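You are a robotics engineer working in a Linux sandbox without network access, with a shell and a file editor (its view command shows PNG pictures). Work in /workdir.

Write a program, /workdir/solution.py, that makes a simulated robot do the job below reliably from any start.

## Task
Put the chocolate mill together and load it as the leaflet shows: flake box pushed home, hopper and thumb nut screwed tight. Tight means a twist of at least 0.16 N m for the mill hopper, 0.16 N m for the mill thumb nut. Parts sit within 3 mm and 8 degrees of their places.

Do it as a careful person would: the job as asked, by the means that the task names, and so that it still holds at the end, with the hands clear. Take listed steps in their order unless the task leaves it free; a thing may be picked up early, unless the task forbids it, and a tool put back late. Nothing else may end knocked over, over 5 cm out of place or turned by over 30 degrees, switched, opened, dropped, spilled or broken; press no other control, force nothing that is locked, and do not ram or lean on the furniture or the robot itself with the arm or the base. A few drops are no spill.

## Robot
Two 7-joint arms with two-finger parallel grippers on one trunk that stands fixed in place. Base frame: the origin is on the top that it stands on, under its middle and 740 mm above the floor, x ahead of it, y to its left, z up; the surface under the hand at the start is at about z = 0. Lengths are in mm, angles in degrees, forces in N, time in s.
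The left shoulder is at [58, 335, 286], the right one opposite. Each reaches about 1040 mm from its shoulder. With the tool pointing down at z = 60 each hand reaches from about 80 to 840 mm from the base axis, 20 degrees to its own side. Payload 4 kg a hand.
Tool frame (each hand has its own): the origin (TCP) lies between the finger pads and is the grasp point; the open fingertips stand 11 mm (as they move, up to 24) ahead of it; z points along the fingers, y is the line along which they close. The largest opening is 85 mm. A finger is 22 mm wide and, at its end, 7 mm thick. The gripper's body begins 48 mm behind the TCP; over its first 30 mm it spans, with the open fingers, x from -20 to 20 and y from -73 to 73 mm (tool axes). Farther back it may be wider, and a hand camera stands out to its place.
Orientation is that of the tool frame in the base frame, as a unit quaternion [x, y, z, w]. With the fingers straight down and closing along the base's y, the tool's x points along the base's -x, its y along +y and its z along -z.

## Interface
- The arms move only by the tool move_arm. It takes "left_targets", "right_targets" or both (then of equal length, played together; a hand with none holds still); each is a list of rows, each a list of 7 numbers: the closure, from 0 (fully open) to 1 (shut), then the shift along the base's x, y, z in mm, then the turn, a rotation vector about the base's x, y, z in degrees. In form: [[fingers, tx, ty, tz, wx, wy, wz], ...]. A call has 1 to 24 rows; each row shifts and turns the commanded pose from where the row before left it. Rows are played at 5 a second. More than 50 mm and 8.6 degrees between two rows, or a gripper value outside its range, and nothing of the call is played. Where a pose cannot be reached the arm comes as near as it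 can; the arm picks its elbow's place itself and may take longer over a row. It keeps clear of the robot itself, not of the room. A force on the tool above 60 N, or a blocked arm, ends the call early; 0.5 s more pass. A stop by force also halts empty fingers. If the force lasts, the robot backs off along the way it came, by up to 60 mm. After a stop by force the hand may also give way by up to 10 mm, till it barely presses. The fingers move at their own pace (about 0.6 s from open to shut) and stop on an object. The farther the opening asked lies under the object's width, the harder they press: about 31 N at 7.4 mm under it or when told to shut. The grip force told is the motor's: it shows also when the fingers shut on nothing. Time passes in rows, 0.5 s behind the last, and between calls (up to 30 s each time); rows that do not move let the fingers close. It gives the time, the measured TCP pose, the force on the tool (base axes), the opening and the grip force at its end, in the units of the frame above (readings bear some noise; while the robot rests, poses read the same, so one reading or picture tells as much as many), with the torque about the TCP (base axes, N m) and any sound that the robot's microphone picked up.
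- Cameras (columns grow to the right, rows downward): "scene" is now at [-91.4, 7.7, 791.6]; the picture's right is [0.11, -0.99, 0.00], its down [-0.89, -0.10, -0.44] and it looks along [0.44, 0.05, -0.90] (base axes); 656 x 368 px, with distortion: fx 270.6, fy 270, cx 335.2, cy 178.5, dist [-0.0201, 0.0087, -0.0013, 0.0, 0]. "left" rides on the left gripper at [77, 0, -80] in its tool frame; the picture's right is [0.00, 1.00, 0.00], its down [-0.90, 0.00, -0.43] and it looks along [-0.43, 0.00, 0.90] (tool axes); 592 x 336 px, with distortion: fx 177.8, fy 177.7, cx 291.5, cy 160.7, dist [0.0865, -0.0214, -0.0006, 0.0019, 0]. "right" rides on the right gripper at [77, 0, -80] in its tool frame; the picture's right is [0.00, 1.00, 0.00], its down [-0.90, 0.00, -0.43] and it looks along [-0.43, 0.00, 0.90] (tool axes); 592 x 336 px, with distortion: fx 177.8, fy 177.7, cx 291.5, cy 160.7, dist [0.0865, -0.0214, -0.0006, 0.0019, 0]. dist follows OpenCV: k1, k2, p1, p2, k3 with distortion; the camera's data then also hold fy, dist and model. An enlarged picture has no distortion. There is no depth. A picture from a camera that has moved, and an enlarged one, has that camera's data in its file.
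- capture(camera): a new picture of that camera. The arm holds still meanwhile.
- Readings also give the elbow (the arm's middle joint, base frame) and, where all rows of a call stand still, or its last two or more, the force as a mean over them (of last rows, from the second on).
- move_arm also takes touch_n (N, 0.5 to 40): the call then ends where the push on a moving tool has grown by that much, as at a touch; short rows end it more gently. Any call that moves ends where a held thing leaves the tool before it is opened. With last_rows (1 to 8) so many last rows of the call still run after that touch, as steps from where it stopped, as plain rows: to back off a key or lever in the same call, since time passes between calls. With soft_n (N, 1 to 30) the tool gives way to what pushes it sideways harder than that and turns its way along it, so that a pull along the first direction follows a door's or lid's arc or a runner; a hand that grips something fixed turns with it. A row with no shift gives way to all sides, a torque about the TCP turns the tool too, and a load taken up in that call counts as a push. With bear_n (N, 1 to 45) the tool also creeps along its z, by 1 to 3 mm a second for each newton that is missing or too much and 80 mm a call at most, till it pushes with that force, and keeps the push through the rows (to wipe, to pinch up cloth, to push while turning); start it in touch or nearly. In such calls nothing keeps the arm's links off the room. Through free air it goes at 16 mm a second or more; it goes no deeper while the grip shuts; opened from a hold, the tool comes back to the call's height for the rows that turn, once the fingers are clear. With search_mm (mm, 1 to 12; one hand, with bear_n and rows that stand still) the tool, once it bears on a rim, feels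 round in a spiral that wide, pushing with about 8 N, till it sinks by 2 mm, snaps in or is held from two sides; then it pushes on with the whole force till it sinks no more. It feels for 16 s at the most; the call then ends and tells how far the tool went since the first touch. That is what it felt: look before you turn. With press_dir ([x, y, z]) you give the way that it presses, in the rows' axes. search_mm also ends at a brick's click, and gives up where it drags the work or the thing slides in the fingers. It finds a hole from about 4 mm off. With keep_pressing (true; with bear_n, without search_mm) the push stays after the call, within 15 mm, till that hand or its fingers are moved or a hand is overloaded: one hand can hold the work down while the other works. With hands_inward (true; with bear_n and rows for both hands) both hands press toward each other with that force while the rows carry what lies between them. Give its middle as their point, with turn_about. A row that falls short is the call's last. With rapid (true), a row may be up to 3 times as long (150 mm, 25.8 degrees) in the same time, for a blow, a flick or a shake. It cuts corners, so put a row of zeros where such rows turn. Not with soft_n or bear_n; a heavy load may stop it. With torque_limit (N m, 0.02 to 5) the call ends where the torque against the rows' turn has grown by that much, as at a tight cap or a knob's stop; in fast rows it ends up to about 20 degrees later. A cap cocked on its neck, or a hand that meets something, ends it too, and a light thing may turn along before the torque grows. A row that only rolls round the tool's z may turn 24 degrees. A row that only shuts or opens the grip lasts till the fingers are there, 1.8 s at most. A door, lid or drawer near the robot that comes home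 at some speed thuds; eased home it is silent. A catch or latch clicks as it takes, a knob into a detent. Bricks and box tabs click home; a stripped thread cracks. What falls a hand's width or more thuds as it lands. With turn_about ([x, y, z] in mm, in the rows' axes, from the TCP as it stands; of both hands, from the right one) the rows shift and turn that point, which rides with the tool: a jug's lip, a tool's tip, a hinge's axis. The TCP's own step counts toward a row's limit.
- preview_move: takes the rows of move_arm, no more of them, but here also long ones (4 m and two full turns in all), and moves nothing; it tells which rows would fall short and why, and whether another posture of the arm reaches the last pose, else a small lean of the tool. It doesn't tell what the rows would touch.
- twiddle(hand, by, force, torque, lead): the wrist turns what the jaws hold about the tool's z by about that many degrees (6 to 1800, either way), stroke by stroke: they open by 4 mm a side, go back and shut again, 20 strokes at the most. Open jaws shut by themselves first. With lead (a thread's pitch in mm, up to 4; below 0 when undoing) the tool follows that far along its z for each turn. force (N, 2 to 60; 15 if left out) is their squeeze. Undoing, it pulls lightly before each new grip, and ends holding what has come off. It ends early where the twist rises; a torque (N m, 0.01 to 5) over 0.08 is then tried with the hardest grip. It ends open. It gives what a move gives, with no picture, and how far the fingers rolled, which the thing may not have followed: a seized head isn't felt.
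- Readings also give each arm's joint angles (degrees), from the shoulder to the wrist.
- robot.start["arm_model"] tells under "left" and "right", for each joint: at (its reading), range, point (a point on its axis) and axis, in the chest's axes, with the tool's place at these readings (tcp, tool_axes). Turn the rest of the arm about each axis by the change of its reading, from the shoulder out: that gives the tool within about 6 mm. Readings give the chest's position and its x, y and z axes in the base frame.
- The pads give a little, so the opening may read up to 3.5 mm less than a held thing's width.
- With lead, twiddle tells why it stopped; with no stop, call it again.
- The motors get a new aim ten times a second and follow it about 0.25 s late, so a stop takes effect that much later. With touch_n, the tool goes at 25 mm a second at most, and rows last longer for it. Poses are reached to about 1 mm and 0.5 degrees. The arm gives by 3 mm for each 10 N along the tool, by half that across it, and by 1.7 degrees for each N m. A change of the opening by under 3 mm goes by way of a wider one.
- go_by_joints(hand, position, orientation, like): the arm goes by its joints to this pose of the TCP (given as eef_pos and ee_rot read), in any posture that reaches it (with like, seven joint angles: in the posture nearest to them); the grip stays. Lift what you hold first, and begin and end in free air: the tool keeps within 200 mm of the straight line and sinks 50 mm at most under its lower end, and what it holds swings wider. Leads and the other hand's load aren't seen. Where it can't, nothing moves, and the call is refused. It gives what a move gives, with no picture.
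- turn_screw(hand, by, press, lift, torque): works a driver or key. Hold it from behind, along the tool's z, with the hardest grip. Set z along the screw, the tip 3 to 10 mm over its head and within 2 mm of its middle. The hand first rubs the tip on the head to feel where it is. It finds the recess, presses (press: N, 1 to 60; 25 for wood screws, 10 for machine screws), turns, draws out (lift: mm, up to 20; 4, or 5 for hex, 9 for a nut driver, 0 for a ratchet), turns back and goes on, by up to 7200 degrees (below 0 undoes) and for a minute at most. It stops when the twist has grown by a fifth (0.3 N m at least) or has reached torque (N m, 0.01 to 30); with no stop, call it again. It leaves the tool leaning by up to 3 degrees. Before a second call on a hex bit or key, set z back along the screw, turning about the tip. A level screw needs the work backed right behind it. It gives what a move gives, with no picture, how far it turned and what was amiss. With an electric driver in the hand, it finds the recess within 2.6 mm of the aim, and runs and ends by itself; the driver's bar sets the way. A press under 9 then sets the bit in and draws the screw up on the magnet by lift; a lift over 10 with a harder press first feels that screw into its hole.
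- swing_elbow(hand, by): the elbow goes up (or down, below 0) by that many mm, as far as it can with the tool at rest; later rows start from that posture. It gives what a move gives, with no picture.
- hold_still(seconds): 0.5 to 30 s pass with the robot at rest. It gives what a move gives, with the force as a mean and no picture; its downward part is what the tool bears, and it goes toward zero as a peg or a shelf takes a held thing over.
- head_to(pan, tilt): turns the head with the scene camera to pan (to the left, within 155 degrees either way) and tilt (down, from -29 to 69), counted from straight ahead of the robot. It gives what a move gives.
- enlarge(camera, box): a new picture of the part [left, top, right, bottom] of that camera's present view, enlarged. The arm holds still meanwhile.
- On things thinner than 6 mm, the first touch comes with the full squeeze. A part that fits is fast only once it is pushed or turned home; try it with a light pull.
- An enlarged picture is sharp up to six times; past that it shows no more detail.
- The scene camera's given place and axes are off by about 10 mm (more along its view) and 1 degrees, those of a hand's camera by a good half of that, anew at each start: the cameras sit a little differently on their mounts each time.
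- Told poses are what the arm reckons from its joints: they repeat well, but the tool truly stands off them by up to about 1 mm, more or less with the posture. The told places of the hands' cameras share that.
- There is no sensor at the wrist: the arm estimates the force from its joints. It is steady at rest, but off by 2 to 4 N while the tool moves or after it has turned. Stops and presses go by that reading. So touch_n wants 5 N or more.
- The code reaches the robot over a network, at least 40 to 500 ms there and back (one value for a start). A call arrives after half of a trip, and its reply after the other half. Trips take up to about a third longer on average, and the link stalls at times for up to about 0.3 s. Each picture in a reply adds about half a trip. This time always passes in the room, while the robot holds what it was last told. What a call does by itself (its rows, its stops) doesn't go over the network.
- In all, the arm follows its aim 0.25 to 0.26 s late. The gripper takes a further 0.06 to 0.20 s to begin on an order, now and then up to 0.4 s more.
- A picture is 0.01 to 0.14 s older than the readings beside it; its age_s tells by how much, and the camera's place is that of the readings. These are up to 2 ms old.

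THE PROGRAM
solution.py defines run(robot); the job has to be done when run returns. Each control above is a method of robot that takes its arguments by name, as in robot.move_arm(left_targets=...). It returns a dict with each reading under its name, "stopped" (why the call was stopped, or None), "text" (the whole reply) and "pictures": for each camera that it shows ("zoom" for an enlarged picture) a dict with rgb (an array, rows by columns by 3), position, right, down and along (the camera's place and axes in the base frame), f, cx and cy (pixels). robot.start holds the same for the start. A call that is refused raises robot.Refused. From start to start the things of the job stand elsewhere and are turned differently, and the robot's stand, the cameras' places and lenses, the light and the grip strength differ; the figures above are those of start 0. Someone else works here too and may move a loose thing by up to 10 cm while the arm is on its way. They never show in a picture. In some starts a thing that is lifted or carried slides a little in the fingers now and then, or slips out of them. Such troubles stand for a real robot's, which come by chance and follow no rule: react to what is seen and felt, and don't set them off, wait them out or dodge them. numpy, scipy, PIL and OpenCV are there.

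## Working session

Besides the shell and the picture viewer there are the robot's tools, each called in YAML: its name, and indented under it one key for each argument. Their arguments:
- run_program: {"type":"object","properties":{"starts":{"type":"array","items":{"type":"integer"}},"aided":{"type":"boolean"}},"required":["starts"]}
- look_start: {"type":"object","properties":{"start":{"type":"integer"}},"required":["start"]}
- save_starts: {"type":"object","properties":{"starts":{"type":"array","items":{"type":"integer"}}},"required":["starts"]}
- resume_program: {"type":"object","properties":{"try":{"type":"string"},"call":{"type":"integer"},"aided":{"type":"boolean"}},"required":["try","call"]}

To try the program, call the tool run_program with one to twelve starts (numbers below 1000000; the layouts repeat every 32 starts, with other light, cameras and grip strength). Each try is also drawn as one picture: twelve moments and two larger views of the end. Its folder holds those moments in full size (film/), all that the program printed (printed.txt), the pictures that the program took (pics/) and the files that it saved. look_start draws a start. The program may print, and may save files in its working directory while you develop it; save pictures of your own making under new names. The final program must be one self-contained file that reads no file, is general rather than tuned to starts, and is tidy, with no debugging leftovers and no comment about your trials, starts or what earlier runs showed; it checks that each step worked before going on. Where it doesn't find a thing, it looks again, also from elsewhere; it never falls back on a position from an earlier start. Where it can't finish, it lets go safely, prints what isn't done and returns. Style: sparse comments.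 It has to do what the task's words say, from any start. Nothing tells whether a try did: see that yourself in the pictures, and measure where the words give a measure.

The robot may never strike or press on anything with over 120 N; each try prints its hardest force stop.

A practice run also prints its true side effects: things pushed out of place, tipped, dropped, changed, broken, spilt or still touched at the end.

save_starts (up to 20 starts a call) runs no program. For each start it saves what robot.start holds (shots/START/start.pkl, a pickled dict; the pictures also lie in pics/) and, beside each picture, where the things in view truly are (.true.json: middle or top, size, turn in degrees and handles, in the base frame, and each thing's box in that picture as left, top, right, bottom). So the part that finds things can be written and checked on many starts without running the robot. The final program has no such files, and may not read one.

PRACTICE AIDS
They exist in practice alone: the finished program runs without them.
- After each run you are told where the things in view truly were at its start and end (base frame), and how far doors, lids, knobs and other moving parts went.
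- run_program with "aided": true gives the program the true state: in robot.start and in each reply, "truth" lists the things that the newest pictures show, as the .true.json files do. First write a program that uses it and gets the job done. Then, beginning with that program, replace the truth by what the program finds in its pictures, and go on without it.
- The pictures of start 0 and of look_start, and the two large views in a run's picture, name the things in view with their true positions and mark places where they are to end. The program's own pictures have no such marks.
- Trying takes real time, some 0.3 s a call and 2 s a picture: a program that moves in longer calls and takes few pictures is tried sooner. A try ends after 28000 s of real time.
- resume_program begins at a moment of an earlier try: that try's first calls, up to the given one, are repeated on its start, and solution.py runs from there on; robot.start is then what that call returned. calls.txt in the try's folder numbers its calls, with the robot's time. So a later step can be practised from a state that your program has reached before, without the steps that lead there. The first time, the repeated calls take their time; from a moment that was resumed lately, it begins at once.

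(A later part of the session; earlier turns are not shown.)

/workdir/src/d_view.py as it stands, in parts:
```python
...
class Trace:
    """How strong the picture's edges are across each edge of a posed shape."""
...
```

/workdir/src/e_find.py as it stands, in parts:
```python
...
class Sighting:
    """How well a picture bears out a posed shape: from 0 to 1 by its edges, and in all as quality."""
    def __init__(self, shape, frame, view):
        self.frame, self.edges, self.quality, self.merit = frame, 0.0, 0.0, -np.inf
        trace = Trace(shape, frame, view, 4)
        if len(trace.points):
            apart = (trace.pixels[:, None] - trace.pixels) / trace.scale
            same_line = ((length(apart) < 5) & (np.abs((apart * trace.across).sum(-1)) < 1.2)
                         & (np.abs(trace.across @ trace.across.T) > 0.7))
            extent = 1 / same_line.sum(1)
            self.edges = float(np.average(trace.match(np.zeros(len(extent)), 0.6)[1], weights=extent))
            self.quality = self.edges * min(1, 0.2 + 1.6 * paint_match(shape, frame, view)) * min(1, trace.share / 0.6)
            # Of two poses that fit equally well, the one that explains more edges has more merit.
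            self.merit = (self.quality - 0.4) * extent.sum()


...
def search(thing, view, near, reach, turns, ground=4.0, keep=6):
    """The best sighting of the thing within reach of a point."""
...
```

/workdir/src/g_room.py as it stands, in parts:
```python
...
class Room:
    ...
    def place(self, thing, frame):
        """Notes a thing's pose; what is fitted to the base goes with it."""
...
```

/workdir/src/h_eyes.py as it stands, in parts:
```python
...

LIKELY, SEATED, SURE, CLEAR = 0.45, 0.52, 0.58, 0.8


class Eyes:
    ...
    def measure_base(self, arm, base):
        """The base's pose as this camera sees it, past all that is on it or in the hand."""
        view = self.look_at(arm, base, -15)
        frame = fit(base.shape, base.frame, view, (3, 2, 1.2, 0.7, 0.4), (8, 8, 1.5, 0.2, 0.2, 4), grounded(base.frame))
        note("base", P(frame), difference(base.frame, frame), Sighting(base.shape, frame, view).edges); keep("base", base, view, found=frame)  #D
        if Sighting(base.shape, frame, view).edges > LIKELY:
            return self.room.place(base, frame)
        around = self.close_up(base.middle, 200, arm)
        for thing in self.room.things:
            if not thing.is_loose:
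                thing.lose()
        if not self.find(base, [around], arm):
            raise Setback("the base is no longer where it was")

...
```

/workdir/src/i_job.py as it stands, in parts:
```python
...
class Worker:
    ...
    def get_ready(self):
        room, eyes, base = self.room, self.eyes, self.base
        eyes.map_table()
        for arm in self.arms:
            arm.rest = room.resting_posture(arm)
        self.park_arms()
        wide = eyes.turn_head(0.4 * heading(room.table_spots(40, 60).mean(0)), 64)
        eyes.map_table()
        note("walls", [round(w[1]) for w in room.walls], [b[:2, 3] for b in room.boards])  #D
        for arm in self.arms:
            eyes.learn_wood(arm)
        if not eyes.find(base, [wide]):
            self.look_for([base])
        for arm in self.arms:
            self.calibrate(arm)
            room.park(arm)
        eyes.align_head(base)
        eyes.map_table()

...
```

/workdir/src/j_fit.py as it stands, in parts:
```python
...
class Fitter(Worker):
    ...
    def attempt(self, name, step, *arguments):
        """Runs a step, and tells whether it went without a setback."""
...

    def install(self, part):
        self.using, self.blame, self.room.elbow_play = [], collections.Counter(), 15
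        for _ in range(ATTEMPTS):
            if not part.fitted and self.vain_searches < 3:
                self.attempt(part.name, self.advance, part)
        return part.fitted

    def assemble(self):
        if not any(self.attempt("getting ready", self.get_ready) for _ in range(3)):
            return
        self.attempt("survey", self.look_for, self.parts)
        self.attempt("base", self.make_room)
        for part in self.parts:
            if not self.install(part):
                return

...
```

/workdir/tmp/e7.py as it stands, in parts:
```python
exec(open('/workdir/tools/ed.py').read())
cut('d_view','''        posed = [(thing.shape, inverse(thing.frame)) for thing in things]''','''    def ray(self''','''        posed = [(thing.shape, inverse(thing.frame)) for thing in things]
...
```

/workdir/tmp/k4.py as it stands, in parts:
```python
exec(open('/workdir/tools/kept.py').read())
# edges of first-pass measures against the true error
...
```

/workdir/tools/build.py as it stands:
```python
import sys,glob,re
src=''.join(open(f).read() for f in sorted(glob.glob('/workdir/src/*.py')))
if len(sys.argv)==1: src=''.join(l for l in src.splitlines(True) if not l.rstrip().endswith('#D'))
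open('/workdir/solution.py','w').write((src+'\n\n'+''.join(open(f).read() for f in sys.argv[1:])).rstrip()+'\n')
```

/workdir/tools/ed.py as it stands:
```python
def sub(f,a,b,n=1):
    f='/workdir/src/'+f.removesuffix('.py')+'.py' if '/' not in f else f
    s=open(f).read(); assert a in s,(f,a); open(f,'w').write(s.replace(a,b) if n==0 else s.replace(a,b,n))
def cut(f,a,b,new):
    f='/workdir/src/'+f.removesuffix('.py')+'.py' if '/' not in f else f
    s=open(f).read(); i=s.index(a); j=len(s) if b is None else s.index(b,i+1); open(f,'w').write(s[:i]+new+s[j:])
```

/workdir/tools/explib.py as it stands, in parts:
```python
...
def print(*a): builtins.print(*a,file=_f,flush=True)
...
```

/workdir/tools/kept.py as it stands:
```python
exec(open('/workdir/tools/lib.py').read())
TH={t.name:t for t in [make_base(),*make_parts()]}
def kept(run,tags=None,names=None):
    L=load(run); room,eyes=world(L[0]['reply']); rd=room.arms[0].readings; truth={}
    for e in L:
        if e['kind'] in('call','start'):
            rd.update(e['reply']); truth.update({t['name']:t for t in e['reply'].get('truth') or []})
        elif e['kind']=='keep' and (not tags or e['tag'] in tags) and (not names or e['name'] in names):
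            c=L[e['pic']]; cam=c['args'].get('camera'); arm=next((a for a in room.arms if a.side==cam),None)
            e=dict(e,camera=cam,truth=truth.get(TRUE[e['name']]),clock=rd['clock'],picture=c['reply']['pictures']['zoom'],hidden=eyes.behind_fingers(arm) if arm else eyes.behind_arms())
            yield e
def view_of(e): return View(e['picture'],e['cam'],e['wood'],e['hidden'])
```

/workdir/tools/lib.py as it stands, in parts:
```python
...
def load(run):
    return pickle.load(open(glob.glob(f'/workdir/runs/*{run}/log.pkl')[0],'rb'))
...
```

```bash
cd /workdir && grep -H -E "BUG|leant" runs/02[01]_*/out.txt | cut -c1-200 | head; grep -B9 -A7 "missed it" runs/021_start18/out.txt | cut -c1-150; echo; grep -B9 -A5 "met something" runs/021_start76/out.txt | cut -c1-190; echo;  grep -B3 -A1 "fell short" runs/021_start71/out.txt | cut -c1-330; echo; grep -B8 -A3 "base is no longer" runs/021_start103/out.txt | cut -c1-150
```

```text
 200.3 GRIP hopper right 59 -0.80 [203.44 -43.63  52.85] yaw 60.0 tilt 179.8
 202.3    # 136 move r 2  [202.8, -44.2, 103.0] F [-0.1, -0.4, -1.9] Mz 0.07 w 85.10 0.00 J [38, 25, -32, 126, 23, 35, -27] 
 202.3 measure hopper [202.84 -43.93  -0.4 ] yaw 0.0 tilt 0.0 [-0.74 -0.17 -1.17  0.14  0.16 -0.  ] 0.83 0.83
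 203.7    # 138 move r 3  [203.4, -43.9, 89.7] F [0.5, -0.8, -0.9] Mz 0.09 w 72.50 0.00 J [40, 27, -31, 127, 25, 32, -29] 
 206.1    # 139 move r 8 {'touch_n': 7} [202.2, -44.1, 50.8] F [-0.5, 0.1, -0.6] Mz -0.21 w 72.50 0.00 J [45, 32, -25, 129, 33, 25, -37] 
 206.9    # 140 move r 1  [203.2, -44.2, 51.8] F [-0.6, 0.7, -1.3] Mz -0.45 w 72.50 0.00 J [44, 32, -26, 129, 33, 25, -36] 
 208.4    # 141 move r 1  [203.1, -44.3, 51.6] F [-0.5, 0.6, -1.4] Mz -0.44 w 0.00 18.90 J [44, 32, -26, 129, 33, 25, -36] 
 209.8    # 142 move r 1  [203.1, -44.3, 51.5] F [-0.6, 0.7, -1.4] Mz -0.41 w 72.20 0.10 J [44, 32, -26, 129, 33, 25, -36] 
 211.2    # 143 move r 4  [203.0, -44.0, 101.7] F [-0.8, -0.6, -1.8] Mz 0.00 w 72.20 0.20 J [38, 26, -34, 126, 25, 35, -29] 
 211.2 SETBACK hopper the fingers missed it
 215.2    # 144 move r 12  [510.9, -255.0, 420.7] F [0.2, 1.4, 0.0] Mz -0.11 w 72.20 0.00 J [-7, 6, -19, 83, 3, 72, -4] 
 217.9    # 145 move r 10  [326.0, -516.4, 693.1] F [1.0, 0.9, -0.8] Mz -0.38 w 72.20 0.00 J [-28, -8, 5, 48, 2, 104, -1] 
 221.8    # 146 move l 12  [353.0, -20.1, 327.6] F [6.2, -6.1, 1.6] Mz 0.16 w 85.10 0.00 J [32, 14, -23, 89, 7, 68, -2] 
 223.5    # 147 move l 5  [202.7, -43.2, 173.8] F [5.4, -6.3, 0.6] Mz 0.04 w 85.10 0.10 J [50, 24, -26, 106, 13, 53, -7] 
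 223.5 pin hopper [230.87 -35.97  11.9 ] yaw -2.2 tilt 27.2 0.12
 223.5 leads hopper [(0.83, [283.0, -12.0]), (0.63, [259.0, -54.0])]
 223.5 pin hopper [268.38 -33.33   0.6 ] yaw -0.0 tilt 0.3 0.86

 280.0    # 136 move l 7  [148.2, 15.1, 161.9] F [-0.1, -0.4, 0.0] Mz -0.22 w 85.20 0.10 J [41, 20, -43, 119, 19, 48, -80] 
 280.0 pin chocolate wheel [149.57  18.56  -0.49] yaw 0.0 tilt 0.3 0.94
 280.0 GRIP chocolate wheel left 45.20 -0.60 [149.42  18.39  38.96] yaw -15.0 tilt 179.7
 281.6    # 139 move l 2  [149.9, 18.9, 89.3] F [-1.9, -0.4, 0.1] Mz -0.05 w 85.20 0.10 J [46, 29, -36, 126, 30, 35, -90] 
 281.6 measure chocolate wheel [149.95  18.56   0.  ] yaw 0.0 tilt 0.0 [ 0.37  0.   -0.12 -0.26  0.22  0.01] 0.92 0.92
 283.1    # 141 move l 3  [150.1, 18.3, 77.3] F [-1.2, -1.4, -0.4] Mz -0.04 w 58.40 0.00 J [48, 30, -34, 127, 32, 32, -91] 
 285.5    # 142 move l 8 {'touch_n': 7} [150.0, 18.6, 44.8] F [-0.2, 0.4, -0.7] Mz 0.02 w 58.40 0.00 J [53, 34, -27, 128, 37, 25, -96] ['stopped in row 8 (left hand): the force on the tool c
 286.7    # 143 move l 2 {'touch_n': 7} [149.9, 18.0, 45.0] F [0.1, 1.4, 2.6] Mz -0.06 w 58.40 0.50 J [54, 34, -27, 128, 37, 25, -96] ['stopped in row 2 (left hand): the force on the tool ch
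 288.3    # 144 move l 5  [149.7, 18.9, 88.5] F [0.6, 0.9, 2.6] Mz 0.04 w 58.40 0.20 J [47, 29, -35, 126, 29, 34, -88] 
 288.3 SETBACK chocolate wheel the fingers met something on their way
 292.2    # 145 move l 12  [506.4, 196.7, 397.9] F [0.6, 1.0, 0.9] Mz -0.16 w 58.40 0.00 J [-10, 9, -32, 84, 6, 69, -33] 
 295.2    # 146 move l 11  [325.6, 516.0, 692.5] F [0.2, -0.4, 0.8] Mz -0.11 w 58.40 0.10 J [-44, -8, -5, 48, -4, 104, 3] 
 298.5    # 147 move r 12  [413.7, -61.2, 372.5] F [2.1, -0.4, 0.2] Mz -0.04 w 85.20 0.10 J [23, 8, -17, 88, 3, 70, -39] 
 301.4    # 148 move r 8  [150.8, 19.2, 162.8] F [-0.1, -2.5, -0.6] Mz -0.14 w 85.20 0.00 J [55, 20, -26, 114, 12, 48, -73] 
 301.4 pin chocolate wheel [161.52   2.31   5.24] yaw -0.3 tilt 14.7 0.04

 199.2    # 111 move r 12  [444.2, -73.7, 487.6] F [-0.5, -2.6, 1.8] Mz 0.11 w 85.00 0.00 J [22, 15, -13, 57, -1, 97, -25] 
 203.0    # 112 move r 12  [30.8, 157.5, 279.4] F [-0.4, -2.6, 1.9] Mz 0.15 w 85.00 0.10 J [74, 37, -26, 65, 4, 91, -52] 
 204.5    # 113 move r 5  [29.8, 156.8, 175.5] F [0.3, -1.7, 2.2] Mz 0.17 w 85.00 0.00 J [74, 41, -24, 77, 5, 75, -52] ['right hand out of reach, approached as far as the arm can: row 4 (row 4: the arm would meet the other arm; sho']
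 204.5 SETBACK grating disc the right hand fell short of its goal
 206.9    # 114 move r 2  [29.8, 157.0, 175.9] F [0.6, -1.6, 2.4] Mz 0.14 w 85.00 0.10 J [74, 41, -24, 77, 5, 75, -52] ['right hand out of reach, approached as far as the arm can: row 1 (row 1: the arm would meet the other arm; sho']
 206.9 SETBACK grating disc the right hand fell short of its goal
 209.5    # 115 go_b r 0  [29.7, 157.4, 176.1] F [-0.1, -2.3, 2.1] Mz 0.17 w 85.00 0.10 J [66, 46, -42, 76, 17, 77, -61] 

 100.6    # 61 move l 8 {'touch_n': 7} [148.1, -38.4, 36.0] F [0.8, 1.1, 0.3] Mz 0.08 w 30.40 0.00 J [63, 37, -6, 117, -16, 30, -60] 
 101.8    # 62 move l 1  [148.3, -38.5, 36.3] F [0.9, 0.6, -0.5] Mz -0.05 w 17.80 24.50 J [63, 37, -6, 117, -15, 30, -60] 
 104.9    # 63 move l 8  [148.0, -38.6, 151.8] F [0.9, -1.1, -0.2] Mz -0.12 w 17.80 24.60 J [64, 23, -4, 111, -13, 50, -65] 
 107.8    # 64 move l 10  [189.6, -84.4, 163.7] F [1.0, -0.6, -0.3] Mz 0.02 w 17.80 24.60 J [61, 35, -18, 88, 10, 70, -10] 
 107.8 load flake box [-0.48 -1.24 -0.35  2.65 -0.57 -0.69] 0.63 (0, 0, 0)
 107.8 base [ 233.78 -217.12    0.  ] yaw -161.8 tilt 0.0 [0. 0. 0. 0. 0. 0.] 0.00
 107.8 leads base [(0.11, [-45.0, -15.0])]
 107.8 pin base [177.65 -99.2   10.02] yaw -66.0 tilt 0.3 0.15
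 107.8 SETBACK flake box the base is no longer where it was
 115.1    # 69 move l 12  [450.4, 141.9, 547.5] F [0.3, 2.1, -0.5] Mz -0.08 w 17.80 24.90 J [23, 5, -2, 61, 0, 93, 0] 
 117.1    # 70 move l 5  [383.6, 301.3, 693.3] F [1.6, 1.9, -3.5] Mz -0.13 w 17.80 24.90 J [14, -8, 5, 48, 3, 104, -2] 
 120.5    # 71 move r 12  [212.0, -220.9, 329.9] F [1.4, 1.6, -0.2] Mz -0.30 w 85.00 0.00 J [33, -19, -2, 117, -1, 79, -9] 
--
 127.7    # 75 move r 12  [345.0, -488.0, 664.9] F [1.2, 1.7, -0.3] Mz -0.40 w 85.00 0.00 J [12, -11, 24, 54, 13, 103, -10] 
 128.7    # 76 move r 1  [326.7, -516.1, 693.1] F [-0.5, 1.1, -0.3] Mz -0.37 w 85.00 0.10 J [12, -11, 26, 49, 17, 105, -10] 
 132.7    # 77 move l 12  [348.6, -48.0, 322.7] F [1.0, -0.2, -1.6] Mz -0.07 w 17.80 25.40 J [43, 22, -13, 77, 3, 79, -2] 
 134.4    # 78 move l 5  [190.6, -83.8, 164.6] F [1.0, 0.4, -1.3] Mz -0.04 w 17.80 25.20 J [59, 35, -18, 89, 8, 69, -7] 
 134.4 load flake box [ 0.04 -0.46 -0.09  1.43  0.02 -0.12] 0.66 (0, 0, 0)
 134.4 base [ 234.21 -216.56   -0.26] yaw -161.8 tilt 0.2 [0. 0. 0. 0. 0. 0.] 0.00
 134.4 leads base [(0.17, [-47.0, -17.0])]
 134.4 pin base [140.26 -47.82   1.93] yaw 25.3 tilt 0.3 0.13
 134.4 SETBACK flake box the base is no longer where it was
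 140.9    # 83 move l 12  [450.7, 142.9, 548.6] F [1.4, 1.9, -0.9] Mz -0.15 w 17.80 24.60 J [23, 5, -2, 60, 0, 93, 0] 
 143.5    # 84 move l 5  [384.1, 300.0, 691.1] F [1.9, 1.5, -2.2] Mz -0.12 w 17.80 25.20 J [13, -8, 5, 48, 2, 104, -1] 
 146.8    # 85 move r 12  [212.0, -220.5, 329.7] F [0.9, -0.2, -0.3] Mz -0.18 w 85.00 0.10 J [32, -20, -2, 117, -1, 79, -9] 
```

View /workdir/runs/021_start18/film.png

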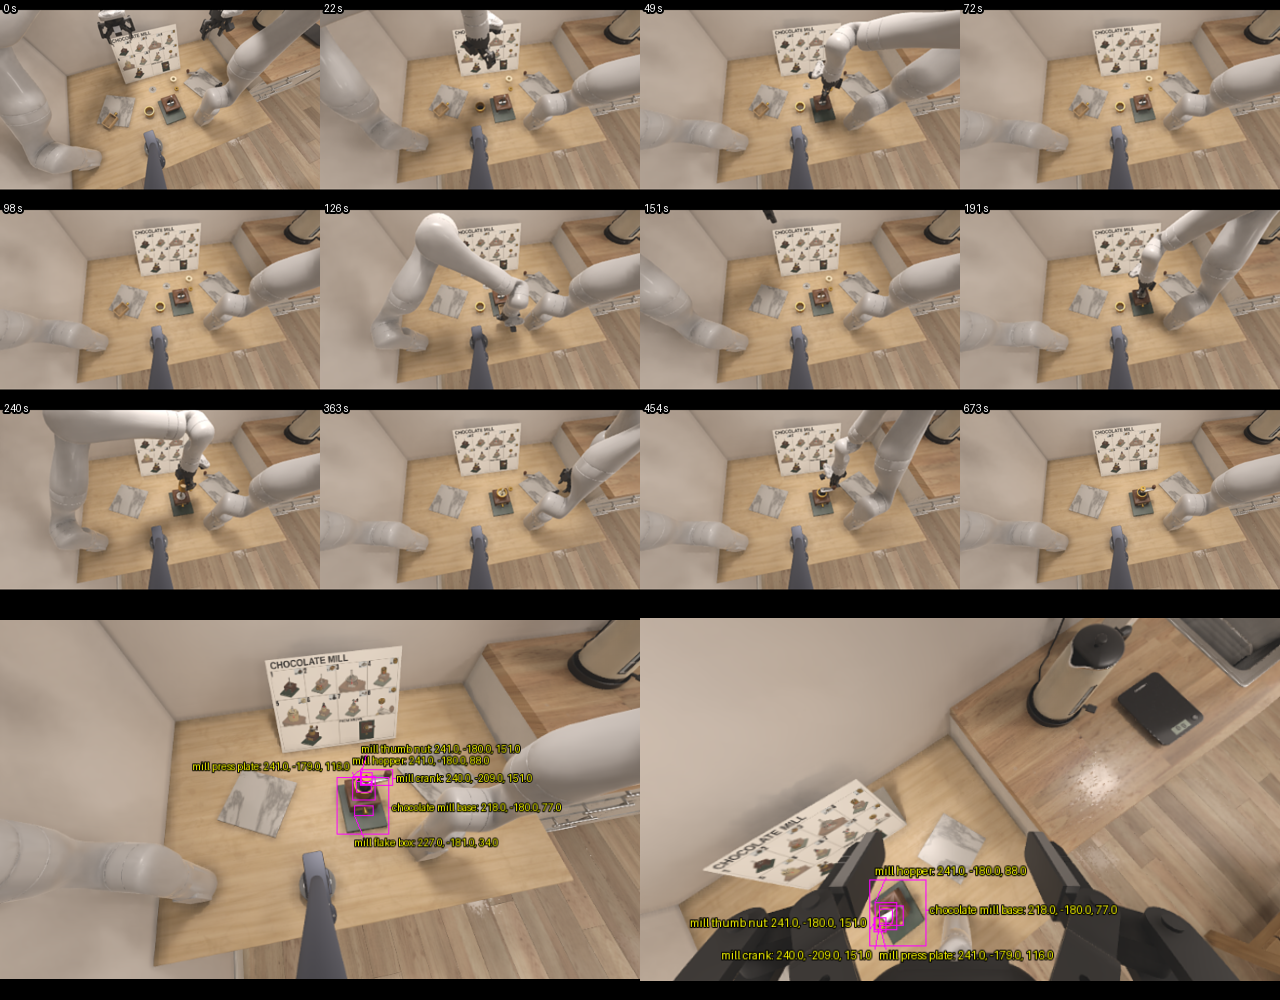

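```bash
cd /workdir && grep -E "GRIP grating|SETBACK|go_b|SEAT grat" runs/021_start16/out.txt | cut -c1-170; grep -B4 "no clear way" runs/021_start16/out.txt | cut -c1-170; echo; grep -E "GRIP (grating|flake)|SETBACK" runs/021_start71/out.txt | cut -c1-170;  grep -B3 "no clear way" runs/020_start68/out.txt | cut -c1-170; sed -n 1,200p tools/sim.py | grep -n "def " 
```

```text
  31.5    # 15 go_b l 0  [160.0, 64.8, 278.7] F [2.7, -4.1, 3.2] Mz -0.42 w 85.10 0.00 J [51, 0, -18, 113, 0, 68, 0] 
  65.9    # 31 go_b r 0  [194.0, -29.4, 200.1] F [-1.3, -3.1, 0.6] Mz 0.01 w 85.10 0.10 J [63, 11, -2, 116, 0, 53, 80] 
 151.9 GRIP grating disc left 17.80 1.60 [ 50.12 157.87  30.03] yaw -164.9 tilt 150.4
 151.9 SETBACK grating disc the left arm finds no clear way
 173.1    # 96 go_b r 0  [327.0, -516.4, 693.0] F [-0.5, -4.2, 1.2] Mz 0.45 w 85.10 0.10 J [-68, -8, -20, 47, -11, 105, 7] 
 181.1 GRIP grating disc right 17.80 -0.60 [ 60.27 157.65  32.62] yaw 120.0 tilt 179.8
 181.1 SETBACK grating disc the right arm finds no clear way
 185.3 GRIP grating disc right 17.80 -0.60 [ 59.69 157.77  32.66] yaw 60.0 tilt 179.7
 224.5 SEAT grating disc [ 0.15 -0.32 -0.09  0.02 -0.03 -0.  ] 0.89
 151.9    # 91 move l 3  [161.3, -67.3, 199.6] F [0.5, -0.3, -0.3] Mz -0.04 w 85.10 0.10 J [51, 24, -35, 102, 16, 59, 42] 
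 151.9 base [196.14 -31.59   0.11] yaw -44.2 tilt 0.1 [-0.21 -0.4   0.52 -0.13 -0.05 -0.18] 0.76
 151.9 SEAT flake box [ 0.44  0.03 -0.03  0.11  0.07  0.32] 0.83
 151.9 GRIP grating disc left 17.80 1.60 [ 50.12 157.87  30.03] yaw -164.9 tilt 150.4
 151.9 SETBACK grating disc the left arm finds no clear way
--
 180.1    # 98 move r 12  [141.7, 166.5, 200.3] F [-0.4, -5.6, 1.6] Mz 0.07 w 85.10 0.20 J [50, 40, -54, 86, 34, 68, -69] 
 181.1    # 99 move r 2  [61.9, 161.7, 158.9] F [-0.1, -5.3, 0.0] Mz 0.00 w 85.10 0.10 J [60, 44, -51, 88, 36, 66, -74] 
 181.1 pin grating disc [ 60.39 157.58  -0.71] yaw -0.0 tilt 0.2 0.83
 181.1 GRIP grating disc right 17.80 -0.60 [ 60.27 157.65  32.62] yaw 120.0 tilt 179.8
 181.1 SETBACK grating disc the right arm finds no clear way

  96.4 GRIP flake box left 17.40 6.10 [147.77 -39.1   36.76] yaw 6.0 tilt 167.9
 107.7 SETBACK flake box the left hand can't place it as it holds it
 135.4 GRIP flake box right 57 -0.26 [428.08 188.57  35.61] yaw 149.5 tilt 169.3
 180.1 GRIP grating disc left 17.80 1.60 [  2.5  140.76  29.92] yaw 165.2 tilt 149.6
 180.1 SETBACK grating disc the left arm finds no clear way
 204.5 SETBACK grating disc the right hand fell short of its goal
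 206.9 SETBACK grating disc the right hand fell short of its goal
 232.5 GRIP grating disc left 17.80 1.60 [  2.15 138.11  29.94] yaw -179.8 tilt 149.7
 232.5 SETBACK grating disc the left arm finds no clear way
 273.9 GRIP grating disc right 17.80 0.60 [ 19.88 139.66  33.47] yaw 44.9 tilt 165.3
 309.9 GRIP grating disc left 17.80 -0.60 [399.57 141.01  32.73] yaw -30.0 tilt 179.5
 319.2 SETBACK grating disc it slipped out of the fingers
 323.4 GRIP grating disc left 17.80 -0.60 [399.57 140.89  32.65] yaw -15.0 tilt 179.7
 491.3 SETBACK chocolate wheel it lies otherwise than it seemed
 522.0 SETBACK chocolate wheel it slipped out of the fingers
 531.0    # 245 move r 4  [67.5, -126.8, 171.0] F [1.0, -0.4, 0.5] Mz -0.23 w 84.80 0.10 J [-27, -54, -61, 135, -43, 80, 46] 
 531.0 pin crank [159.73 -39.65  -0.53] yaw -168.3 tilt 1.1 0.84
 531.0 GRIP crank right 26 -0.45 [156.56 -39.81  26.82] yaw 11.7 tilt 178.9
 531.0 SETBACK crank the right arm finds no clear way
6:    def __init__(s,st): s.start=st; s.r=dict(st); s.rows=0; s.gbj=0
7:    def put(s,arm,q):
10:    def move_arm(s,left_targets=None,right_targets=None,**k):
22:    def go_by_joints(s,hand,position,orientation,like):
24:def rest_on(room,th,xy,R):
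28:def scene(n,rng=None,fallen=0):
42:    def lf(things):
45:        def lose(t=t): t._old=t.frame; t.frame,t.last_seen=None,None
48:    def cs(arm,part,*a):
53:    def pd(arm,pl):
55:        def tgt(r): return r[2,:3] if p.period==360 else unit(np.r_[unit(up[:2])*length(r[2,:2]),r[2,2]])
61:def play(sim,w,only=None):
82:def why(room,arm,q,bulk):
86:def restore(run):
```

```bash
cd /workdir && cat > tmp/e8.py <<'EOF'
exec(open('/workdir/tools/ed.py').read())
sub('e_find','''        self.frame, self.edges, self.quality, self.merit = frame, 0.0, 0.0, -np.inf
        trace = Trace(shape, frame, view, 4)
''','''        trace = Trace(shape, frame, view, 4)
        self.frame, self.share, self.edges, self.quality, self.merit = frame, trace.share, 0.0, 0.0, -np.inf
''')
sub('h_eyes','''        if Sighting(base.shape, frame, view).edges > LIKELY:
            return self.room.place(base, frame)
''','''        found = Sighting(base.shape, frame, view)
        if found.share < GLIMPSE:
            return
        if found.edges > LIKELY:
            return self.room.place(base, frame)
''')
sub('h_eyes','''"""The base's pose as this camera sees it, past all that is on it or in the hand."""''','''"""The base's pose, if this camera sees enough of it past all that is on it or in the hand."""''')
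sub('h_eyes','''LIKELY, SEATED, SURE, CLEAR = 0.45, 0.52, 0.58, 0.8
''','''# Grades of a sighting, and the share of a thing's edges that is too little to go by.
LIKELY, SEATED, SURE, CLEAR = 0.45, 0.52, 0.58, 0.8
GLIMPSE = 0.05
''')
sub('j_fit','''        for arm in self.arms:
            if arm.load:
                self.attempt(arm.load.name, self.put_away, arm)
        self.attempt("standing back", self.park_arms)
''','''        for arm in self.arms * 3:
            if arm.load:
                self.attempt(arm.load.name, self.put_away, arm)
        self.persist("standing back", self.park_arms)
''')
sub('j_fit','''    def install(self, part):''','''    def persist(self, name, step):
        return any(self.attempt(name, step) for _ in range(3))

    def install(self, part):''')
sub('j_fit','''if not any(self.attempt("getting ready", self.get_ready) for _ in range(3)):''','''if not self.persist("getting ready", self.get_ready):''')
EOF
python3 tmp/e8.py; python3 tools/build.py tools/dev.py
cat > tmp/k5.py <<'EOF'
exec(open('/workdir/tools/kept.py').read())
import re,collections
C=collections.Counter(); sh=[]
for d in sorted(glob.glob('/workdir/runs/02[01]_*')):
    run=os.path.basename(d)
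    for e in load(run):
        if e['kind']=='call':
            for k,v in e['reply'].items():
                if 'sound' in k or 'heard' in k: C[(k,re.sub(r'[\d.]+','N',str(v))[:70])]+=1
            for l in e['reply']['text'].split('\n'):
                if re.search('crack|thud|click|sound|leant|heard',l): C[re.sub(r'[\d.]+','N',l)[:90]]+=1
    for e in kept(run,['base']):
        s=Sighting(TH['base'].shape,e['found'],view_of(e)); sh.append((round(s.share,2),round(s.edges,2),run,e['clock']))
print(C.most_common(12)); print(sorted(sh)[:10])
EOF
python3 tmp/k5.py; grep -h TWIST runs/02[01]_*/out.txt | sed 's/.*TWIST//' | python3 -c "
import sys,numpy as np
v=[np.array(l.strip(' []\n').split(),float) for l in sys.stdin]; m=np.array([x.max()-max(x[0],0) for x in v]); print(len(m),np.percentile(m,[0,5,50,95,100]).round(2))"
```

```text
[(('heard', 'thud'), 3), ('heard: thud', 3)]
[(0.23, 0.36, '021_start103', 107.8), (0.24, 0.39, '021_start103', 134.4), (0.25, 0.23, '020_start71', 113.1), (0.53, 0.39, '021_start18', 121.6), (0.68, 0.4, '020_start69', 102.5), (0.69, 0.34, '020_start76', 125.1), (0.75, 0.35, '020_start70', 105.8), (0.76, 0.28, '021_start78', 139.8), (0.77, 0.31, '021_start21', 135.0), (0.79, 0.33, '021_start20', 116.6)]
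61 [0.06 0.11 0.45 0.82 1.19]
```

```bash
cd /workdir && grep -H TWIST runs/0{19,20,21}_*/out.txt | python3 -c "
import sys,numpy as np,re
L=[(l.split('/')[1],float(l.split(':')[1].split()[0]),np.array(l.split('TWIST')[1].strip(' []\n').split(),float)) for l in sys.stdin]
for i,(r,t,x) in enumerate(L):
    m=x.max()-max(x[0],0)
    if m<0.33 or m>0.8 or (i and L[i-1][0]==r and t-L[i-1][1]<30): print(r,t,round(m,2),x.tolist())
"; cat tools/tw.py
```

```text
019_start14 856.8 0.28 [-0.05, -0.09, -0.12, -0.01, -0.13, -0.18, -0.11, 0.21, 0.28, 0.28]
019_start14 869.1 0.26 [0.09, 0.35, 0.27, 0.24, 0.31, 0.32, 0.34, 0.25, 0.3, 0.27]
019_start14 881.9 0.26 [0.02, 0.28, 0.25, 0.27, 0.26, 0.18, 0.17, 0.2, 0.15, 0.11]
019_start42 749.2 0.16 [0.3, 0.46, 0.29, 0.44, 0.46, 0.27, 0.32, 0.35, 0.23, 0.25]
019_start42 761.2 0.16 [-0.11, 0.16, 0.14, 0.09, -0.06, 0.11, 0.03, -0.03, 0.05, 0.04]
019_start42 765.8 0.35 [-0.17, 0.05, 0.35]
019_start44 592.8 0.27 [-0.02, 0.25, 0.23, 0.26, 0.27, 0.21, 0.16, 0.11, 0.08, 0.05]
019_start44 605.0 0.3 [-0.06, -0.02, -0.06, -0.01, -0.04, -0.08, -0.11, -0.1, 0.06, 0.3]
019_start45 619.4 0.29 [0.02, 0.31, 0.31, 0.22, 0.22, 0.18, 0.14, 0.18, 0.2, 0.08]
019_start46 902.0 0.17 [0.04, -0.04, -0.07, 0.04, -0.15, -0.1, 0.01, 0.1, 0.1, 0.21]
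019_start46 905.7 0.29 [-0.17, 0.29]
019_start47 700.5 0.11 [0.05, 0.16, 0.11, 0.06, 0.01, -0.02, -0.07, -0.17, -0.19, 0.0]
019_start47 711.4 0.57 [0.0, 0.26, 0.32, 0.29, 0.31, 0.3, 0.32, 0.57]
019_start65 717.6 0.18 [-0.2, -0.13, -0.12, -0.15, -0.16, -0.15, -0.26, -0.22, -0.02, 0.18]
019_start65 727.7 0.49 [0.15, 0.46, 0.44, 0.34, 0.33, 0.34, 0.64]
020_start68 833.3 0.23 [0.1, 0.32, 0.27, 0.33, 0.27, 0.13, 0.08, 0.16, 0.17, 0.13]
020_start68 847.3 0.11 [0.05, 0.16, 0.07, 0.03, 0.06, -0.1, -0.13, -0.2, -0.14, 0.08]
020_start68 855.6 0.54 [-0.11, 0.16, 0.15, 0.23, 0.54]
020_start69 628.1 0.09 [0.11, 0.2, 0.15, 0.14, 0.09, 0.19, 0.14, 0.12, 0.08, 0.01]
020_start69 639.9 0.41 [-0.11, -0.02, 0.0, -0.09, -0.13, -0.22, -0.11, -0.03, 0.13, 0.41]
020_start71 444.4 0.98 [-0.03, 0.22, 0.21, 0.26, 0.28, 0.98]
020_start72 727.8 0.31 [-0.07, 0.23, 0.22, 0.29, 0.3, 0.31, 0.25, 0.21, 0.17, 0.19]
020_start74 700.3 0.25 [0.1, 0.29, 0.29, 0.26, 0.31, 0.32, 0.35, 0.33, 0.26, 0.31]
020_start74 712.6 0.32 [0.0, 0.32, 0.22, 0.28, 0.24, 0.23, 0.14, 0.1, 0.04, 0.04]
020_start75 266.4 0.82 [-0.04, 0.04, 0.02, 0.16, 0.24, 0.3, 0.29, 0.82]
020_start75 648.5 0.84 [0.01, 0.33, 0.35, 0.29, 0.38, 0.39, 0.85]
020_start76 659.0 0.27 [-0.12, 0.13, 0.19, 0.2, 0.21, 0.18, 0.25, 0.27, 0.25, 0.22]
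020_start76 670.4 0.21 [-0.04, 0.21, 0.15, 0.1, 0.05, 0.03, -0.03, -0.01, -0.12, -0.09]
020_start76 675.8 0.46 [-0.01, 0.05, 0.33, 0.46]
021_start103 466.1 0.82 [-0.06, 0.12, 0.25, 0.29, 0.3, 0.24, 0.35, 0.31, 0.82]
021_start103 1076.1 0.25 [0.28, 0.41, 0.38, 0.29, 0.4, 0.44, 0.46, 0.31, 0.53, 0.33]
021_start103 1089.4 0.25 [-0.14, 0.25, 0.18, 0.03, 0.1, 0.17, 0.07, 0.12, 0.17, 0.12]
021_start103 1102.5 0.06 [0.26, 0.32, 0.27, 0.25, 0.19, 0.3, 0.16, 0.27, 0.15, 0.04]
021_start18 664.6 0.3 [-0.16, 0.12, 0.22, 0.2, 0.3]
021_start19 407.1 0.29 [0.02, 0.31, 0.31, 0.11, 0.21, 0.31, 0.27, 0.08, 0.07, -0.06]
021_start19 776.8 0.07 [-0.05, 0.04, 0.0, 0.04, -0.08, 0.03, -0.11, 0.07, 0.02, -0.07]
021_start19 792.1 0.14 [0.1, 0.09, 0.21, 0.08, 0.24, 0.1, 0.01, 0.07, -0.17, -0.07]
021_start19 804.1 0.47 [-0.08, -0.04, 0.15, 0.35, 0.33, 0.26, 0.34, 0.47]
021_start20 708.4 0.22 [-0.09, -0.06, -0.07, -0.01, 0.09, -0.06, -0.04, 0.08, 0.22, 0.16]
021_start20 718.6 0.67 [0.01, 0.31, 0.3, 0.38, 0.39, 0.68]
021_start71 1001.4 0.29 [-0.09, 0.21, 0.29, 0.2, 0.28, 0.28, 0.27, 0.21, 0.05, 0.08]
021_start76 268.9 0.28 [-0.27, 0.13, 0.11, 0.06, 0.28]
021_start76 273.6 1.19 [0.01, 0.35, 1.2]
021_start76 630.4 0.29 [-0.17, 0.16, 0.14, 0.2, 0.19, 0.23, 0.21, 0.29]
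021_start78 747.9 0.22 [0.05, 0.27, 0.13, 0.14, 0.17, 0.09, 0.05, -0.06, -0.07, 0.06]
021_start78 757.1 0.51 [0.04, 0.33, 0.27, 0.36, 0.32, 0.33, 0.36, 0.55]
021_start79 299.2 0.3 [-0.15, 0.11, 0.13, 0.3]
import sys,glob,pickle,numpy as np
from scipy.spatial.transform import Rotation as R
for d in sorted(glob.glob(f'/workdir/runs/{sys.argv[1]}*')):
    L=[e for e in pickle.load(open(d+'/log.pkl','rb')) if e['kind']=='call']
    print('==',d[-14:],end=''); on=None; s=''
    for e in L:
        r=e['reply']
        if e['name']=='twiddle':
            on='nut' if e['args']['lead']<2 else 'hopper'; h=e['args']['hand']; y0=None
            if 'stopped' in r['text']: s+=f"\n {on} "+' '.join(l[:int(sys.argv[2]) if len(sys.argv)>2 else 22] for l in r['text'].split('\n') if l.startswith(('fingers','stopped')))+' |'
        elif on and e['name']=='move_arm':
            t=[t for t in r.get('truth') or [] if on in t['name']]
            x=R.from_quat(r[h+'_ee_rot']).as_matrix()[:,0]; y=np.degrees(np.arctan2(x[1],x[0])); ty=t[0]['yaw'] if t else np.nan
            w=lambda a:(a+180)%360-180
            if r[h+'_grasp_force']>5:
                y0=y0 or (y,ty)
                s+=f" {w(y0[0]-y):.0f}/{w(y0[1]-ty):.0f}/{r[h+'_moment'][2]:.2f}".replace('0.','.')
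            else: s+=f" o{r[h+'_moment'][2]:.2f}".replace('0.','.')
            if r[h+'_grip_width']>80: on=None
    print(s)
```

```bash
cd /workdir && for r in 019_start14 019_start42 019_start44 019_start45 019_start46 019_start47 019_start65 020_start68 020_start69 020_start72 020_start74 020_start76; do python3 tools/tw.py $r | grep -v "^ hopper" | tr '\n' ' ' | sed 's/fingers rolled: //g; s/stopped[^|]*|//g' ; echo; done
```

```text
== ns/019_start14  nut 553.0  o-.06 0/0/-.06 1/0/-.10 3/0/-.13 4/0/-.02 6/0/-.14 7/0/-.19 9/0/-.12 10/0/.20 11/1/.27 13/2/.27 o-.01 13/2/.01 14/3/.27 16/5/.19 17/6/.16 19/6/.23 20/6/.24 21/6/.26 23/6/.17 25/6/.22 26/6/.19 o-.08 27/6/-.07 28/6/.19 29/6/.16 31/6/.18 32/6/.17 34/6/.09 35/6/.08 37/6/.11 38/6/.06 40/6/.02 o-.09 o-.18 o-.17  nut 1.0  o.02 0/0/.01 1/0/.29 2/0/.37 4/0/.37 5/0/.39 7/0/.29 9/0/.36 10/0/.27 12/0/.25 13/0/.23 o-.01 o-.08 o.02 
== ns/019_start42  nut 516.0  o.10 0/0/.14 1/0/.30 3/0/.13 4/0/.28 5/0/.30 7/0/.11 9/0/.16 10/0/.19 12/0/.07 13/0/.09 o-.16 14/0/-.13 15/0/.14 16/0/.12 18/0/.07 19/0/-.08 21/0/.09 22/0/.01 24/0/-.05 25/0/.03 27/0/.02 o-.02 27/0/-.08 28/0/.14 30/1/.44 o.09 o.00 o-.01 
== ns/019_start44  nut 516.0  o-.33 0/0/-.33 1/0/-.06 3/0/-.08 4/0/-.05 6/0/-.04 7/0/-.10 9/0/-.15 10/0/-.20 12/0/-.23 13/0/-.26 o-.31 14/0/-.32 15/0/-.28 16/0/-.32 18/0/-.27 19/0/-.30 21/0/-.34 23/0/-.37 24/0/-.36 26/0/-.20 27/1/.04 o-.26 o-.28 o-.16 
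== ns/019_start45  nut 491.0  o-.06 0/0/-.04 1/1/.25 2/1/.25 4/1/.16 6/1/.16 7/1/.12 8/1/.08 10/1/.12 11/1/.14 13/1/.02 o-.06 o-.17 o.12 
== ns/019_start46  nut 553.0  o.06 0/0/.06 2/0/-.02 3/0/-.05 4/0/.06 6/0/-.13 8/0/-.08 9/0/.03 10/0/.12 12/1/.12 13/3/.23 o.02 14/3/.00 15/4/.46 o.17 o-.07 o-.08 
== ns/019_start47  nut 516.0  o-.07 0/0/-.07 2/0/.04 3/0/-.01 5/0/-.06 6/0/-.11 8/0/-.14 9/0/-.19 11/0/-.29 12/0/-.31 14/0/-.12 o-.12 14/0/-.13 15/0/.13 16/1/.19 18/2/.16 19/4/.18 20/5/.17 22/7/.19 23/7/.44 o-.13 o-.19 o-.14 
== ns/019_start65  nut 516.0  o-.09 0/0/-.09 2/0/-.02 3/0/-.01 5/0/-.04 6/0/-.05 8/0/-.04 9/0/-.15 11/0/-.11 12/0/.09 13/0/.29 o.11 14/0/.10 15/1/.41 16/2/.39 18/3/.29 19/5/.28 21/6/.29 22/6/.59 o-.05 o-.31 o-.10 
== ns/020_start68  nut 516.0  o.10 0/0/.14 1/1/.36 2/3/.31 4/3/.37 5/5/.31 7/5/.17 8/5/.12 10/5/.20 12/5/.21 13/5/.17 o.04 13/5/.02 15/5/.13 16/5/.04 18/5/.00 19/5/.03 21/5/-.13 23/5/-.16 24/5/-.23 25/5/-.17 27/5/.05 o-.03 27/5/-.05 28/5/.22 29/6/.21 31/8/.29 32/8/.60 o.06 o-.14 o.07 
== ns/020_start69  nut 533.0  o.11 0/0/.21 1/0/.30 3/0/.25 4/0/.24 6/0/.19 7/0/.29 9/0/.24 10/0/.22 12/0/.18 14/0/.11 o.10 14/0/.13 15/0/.22 16/0/.24 18/0/.15 19/0/.11 21/0/.02 23/0/.13 24/0/.21 25/0/.37 26/0/.65 o.24 o.11 o.15 
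== ns/020_start72  nut 490.0  o.01 0/0/-.02 1/1/.28 3/2/.27 4/4/.34 5/5/.35 7/6/.36 9/6/.30 10/6/.26 11/6/.22 13/6/.24 o.05 o.22 o.17 
== ns/020_start74  nut 516.0  o-.15 0/0/-.13 1/1/.06 3/2/.06 4/4/.03 6/5/.08 7/6/.09 9/8/.12 10/8/.10 12/8/.03 13/8/.08 o-.23 14/7/-.25 15/8/.07 17/8/-.03 18/8/.03 20/8/-.01 21/8/-.02 23/7/-.11 24/8/-.15 26/7/-.21 27/7/-.21 o-.25 o-.27 o-.17 
== ns/020_start76  nut 516.0  o.13 0/0/.13 1/1/.38 2/2/.44 4/4/.45 5/5/.46 7/7/.43 8/8/.50 10/8/.52 11/8/.50 13/8/.47 o.25 13/7/.24 14/8/.49 16/8/.43 18/8/.38 19/8/.33 21/8/.31 22/8/.25 24/7/.27 26/7/.16 27/7/.19 o.28 27/7/.23 28/7/.29 30/8/.57 31/8/.70 o.24 o.09 o.16 
```

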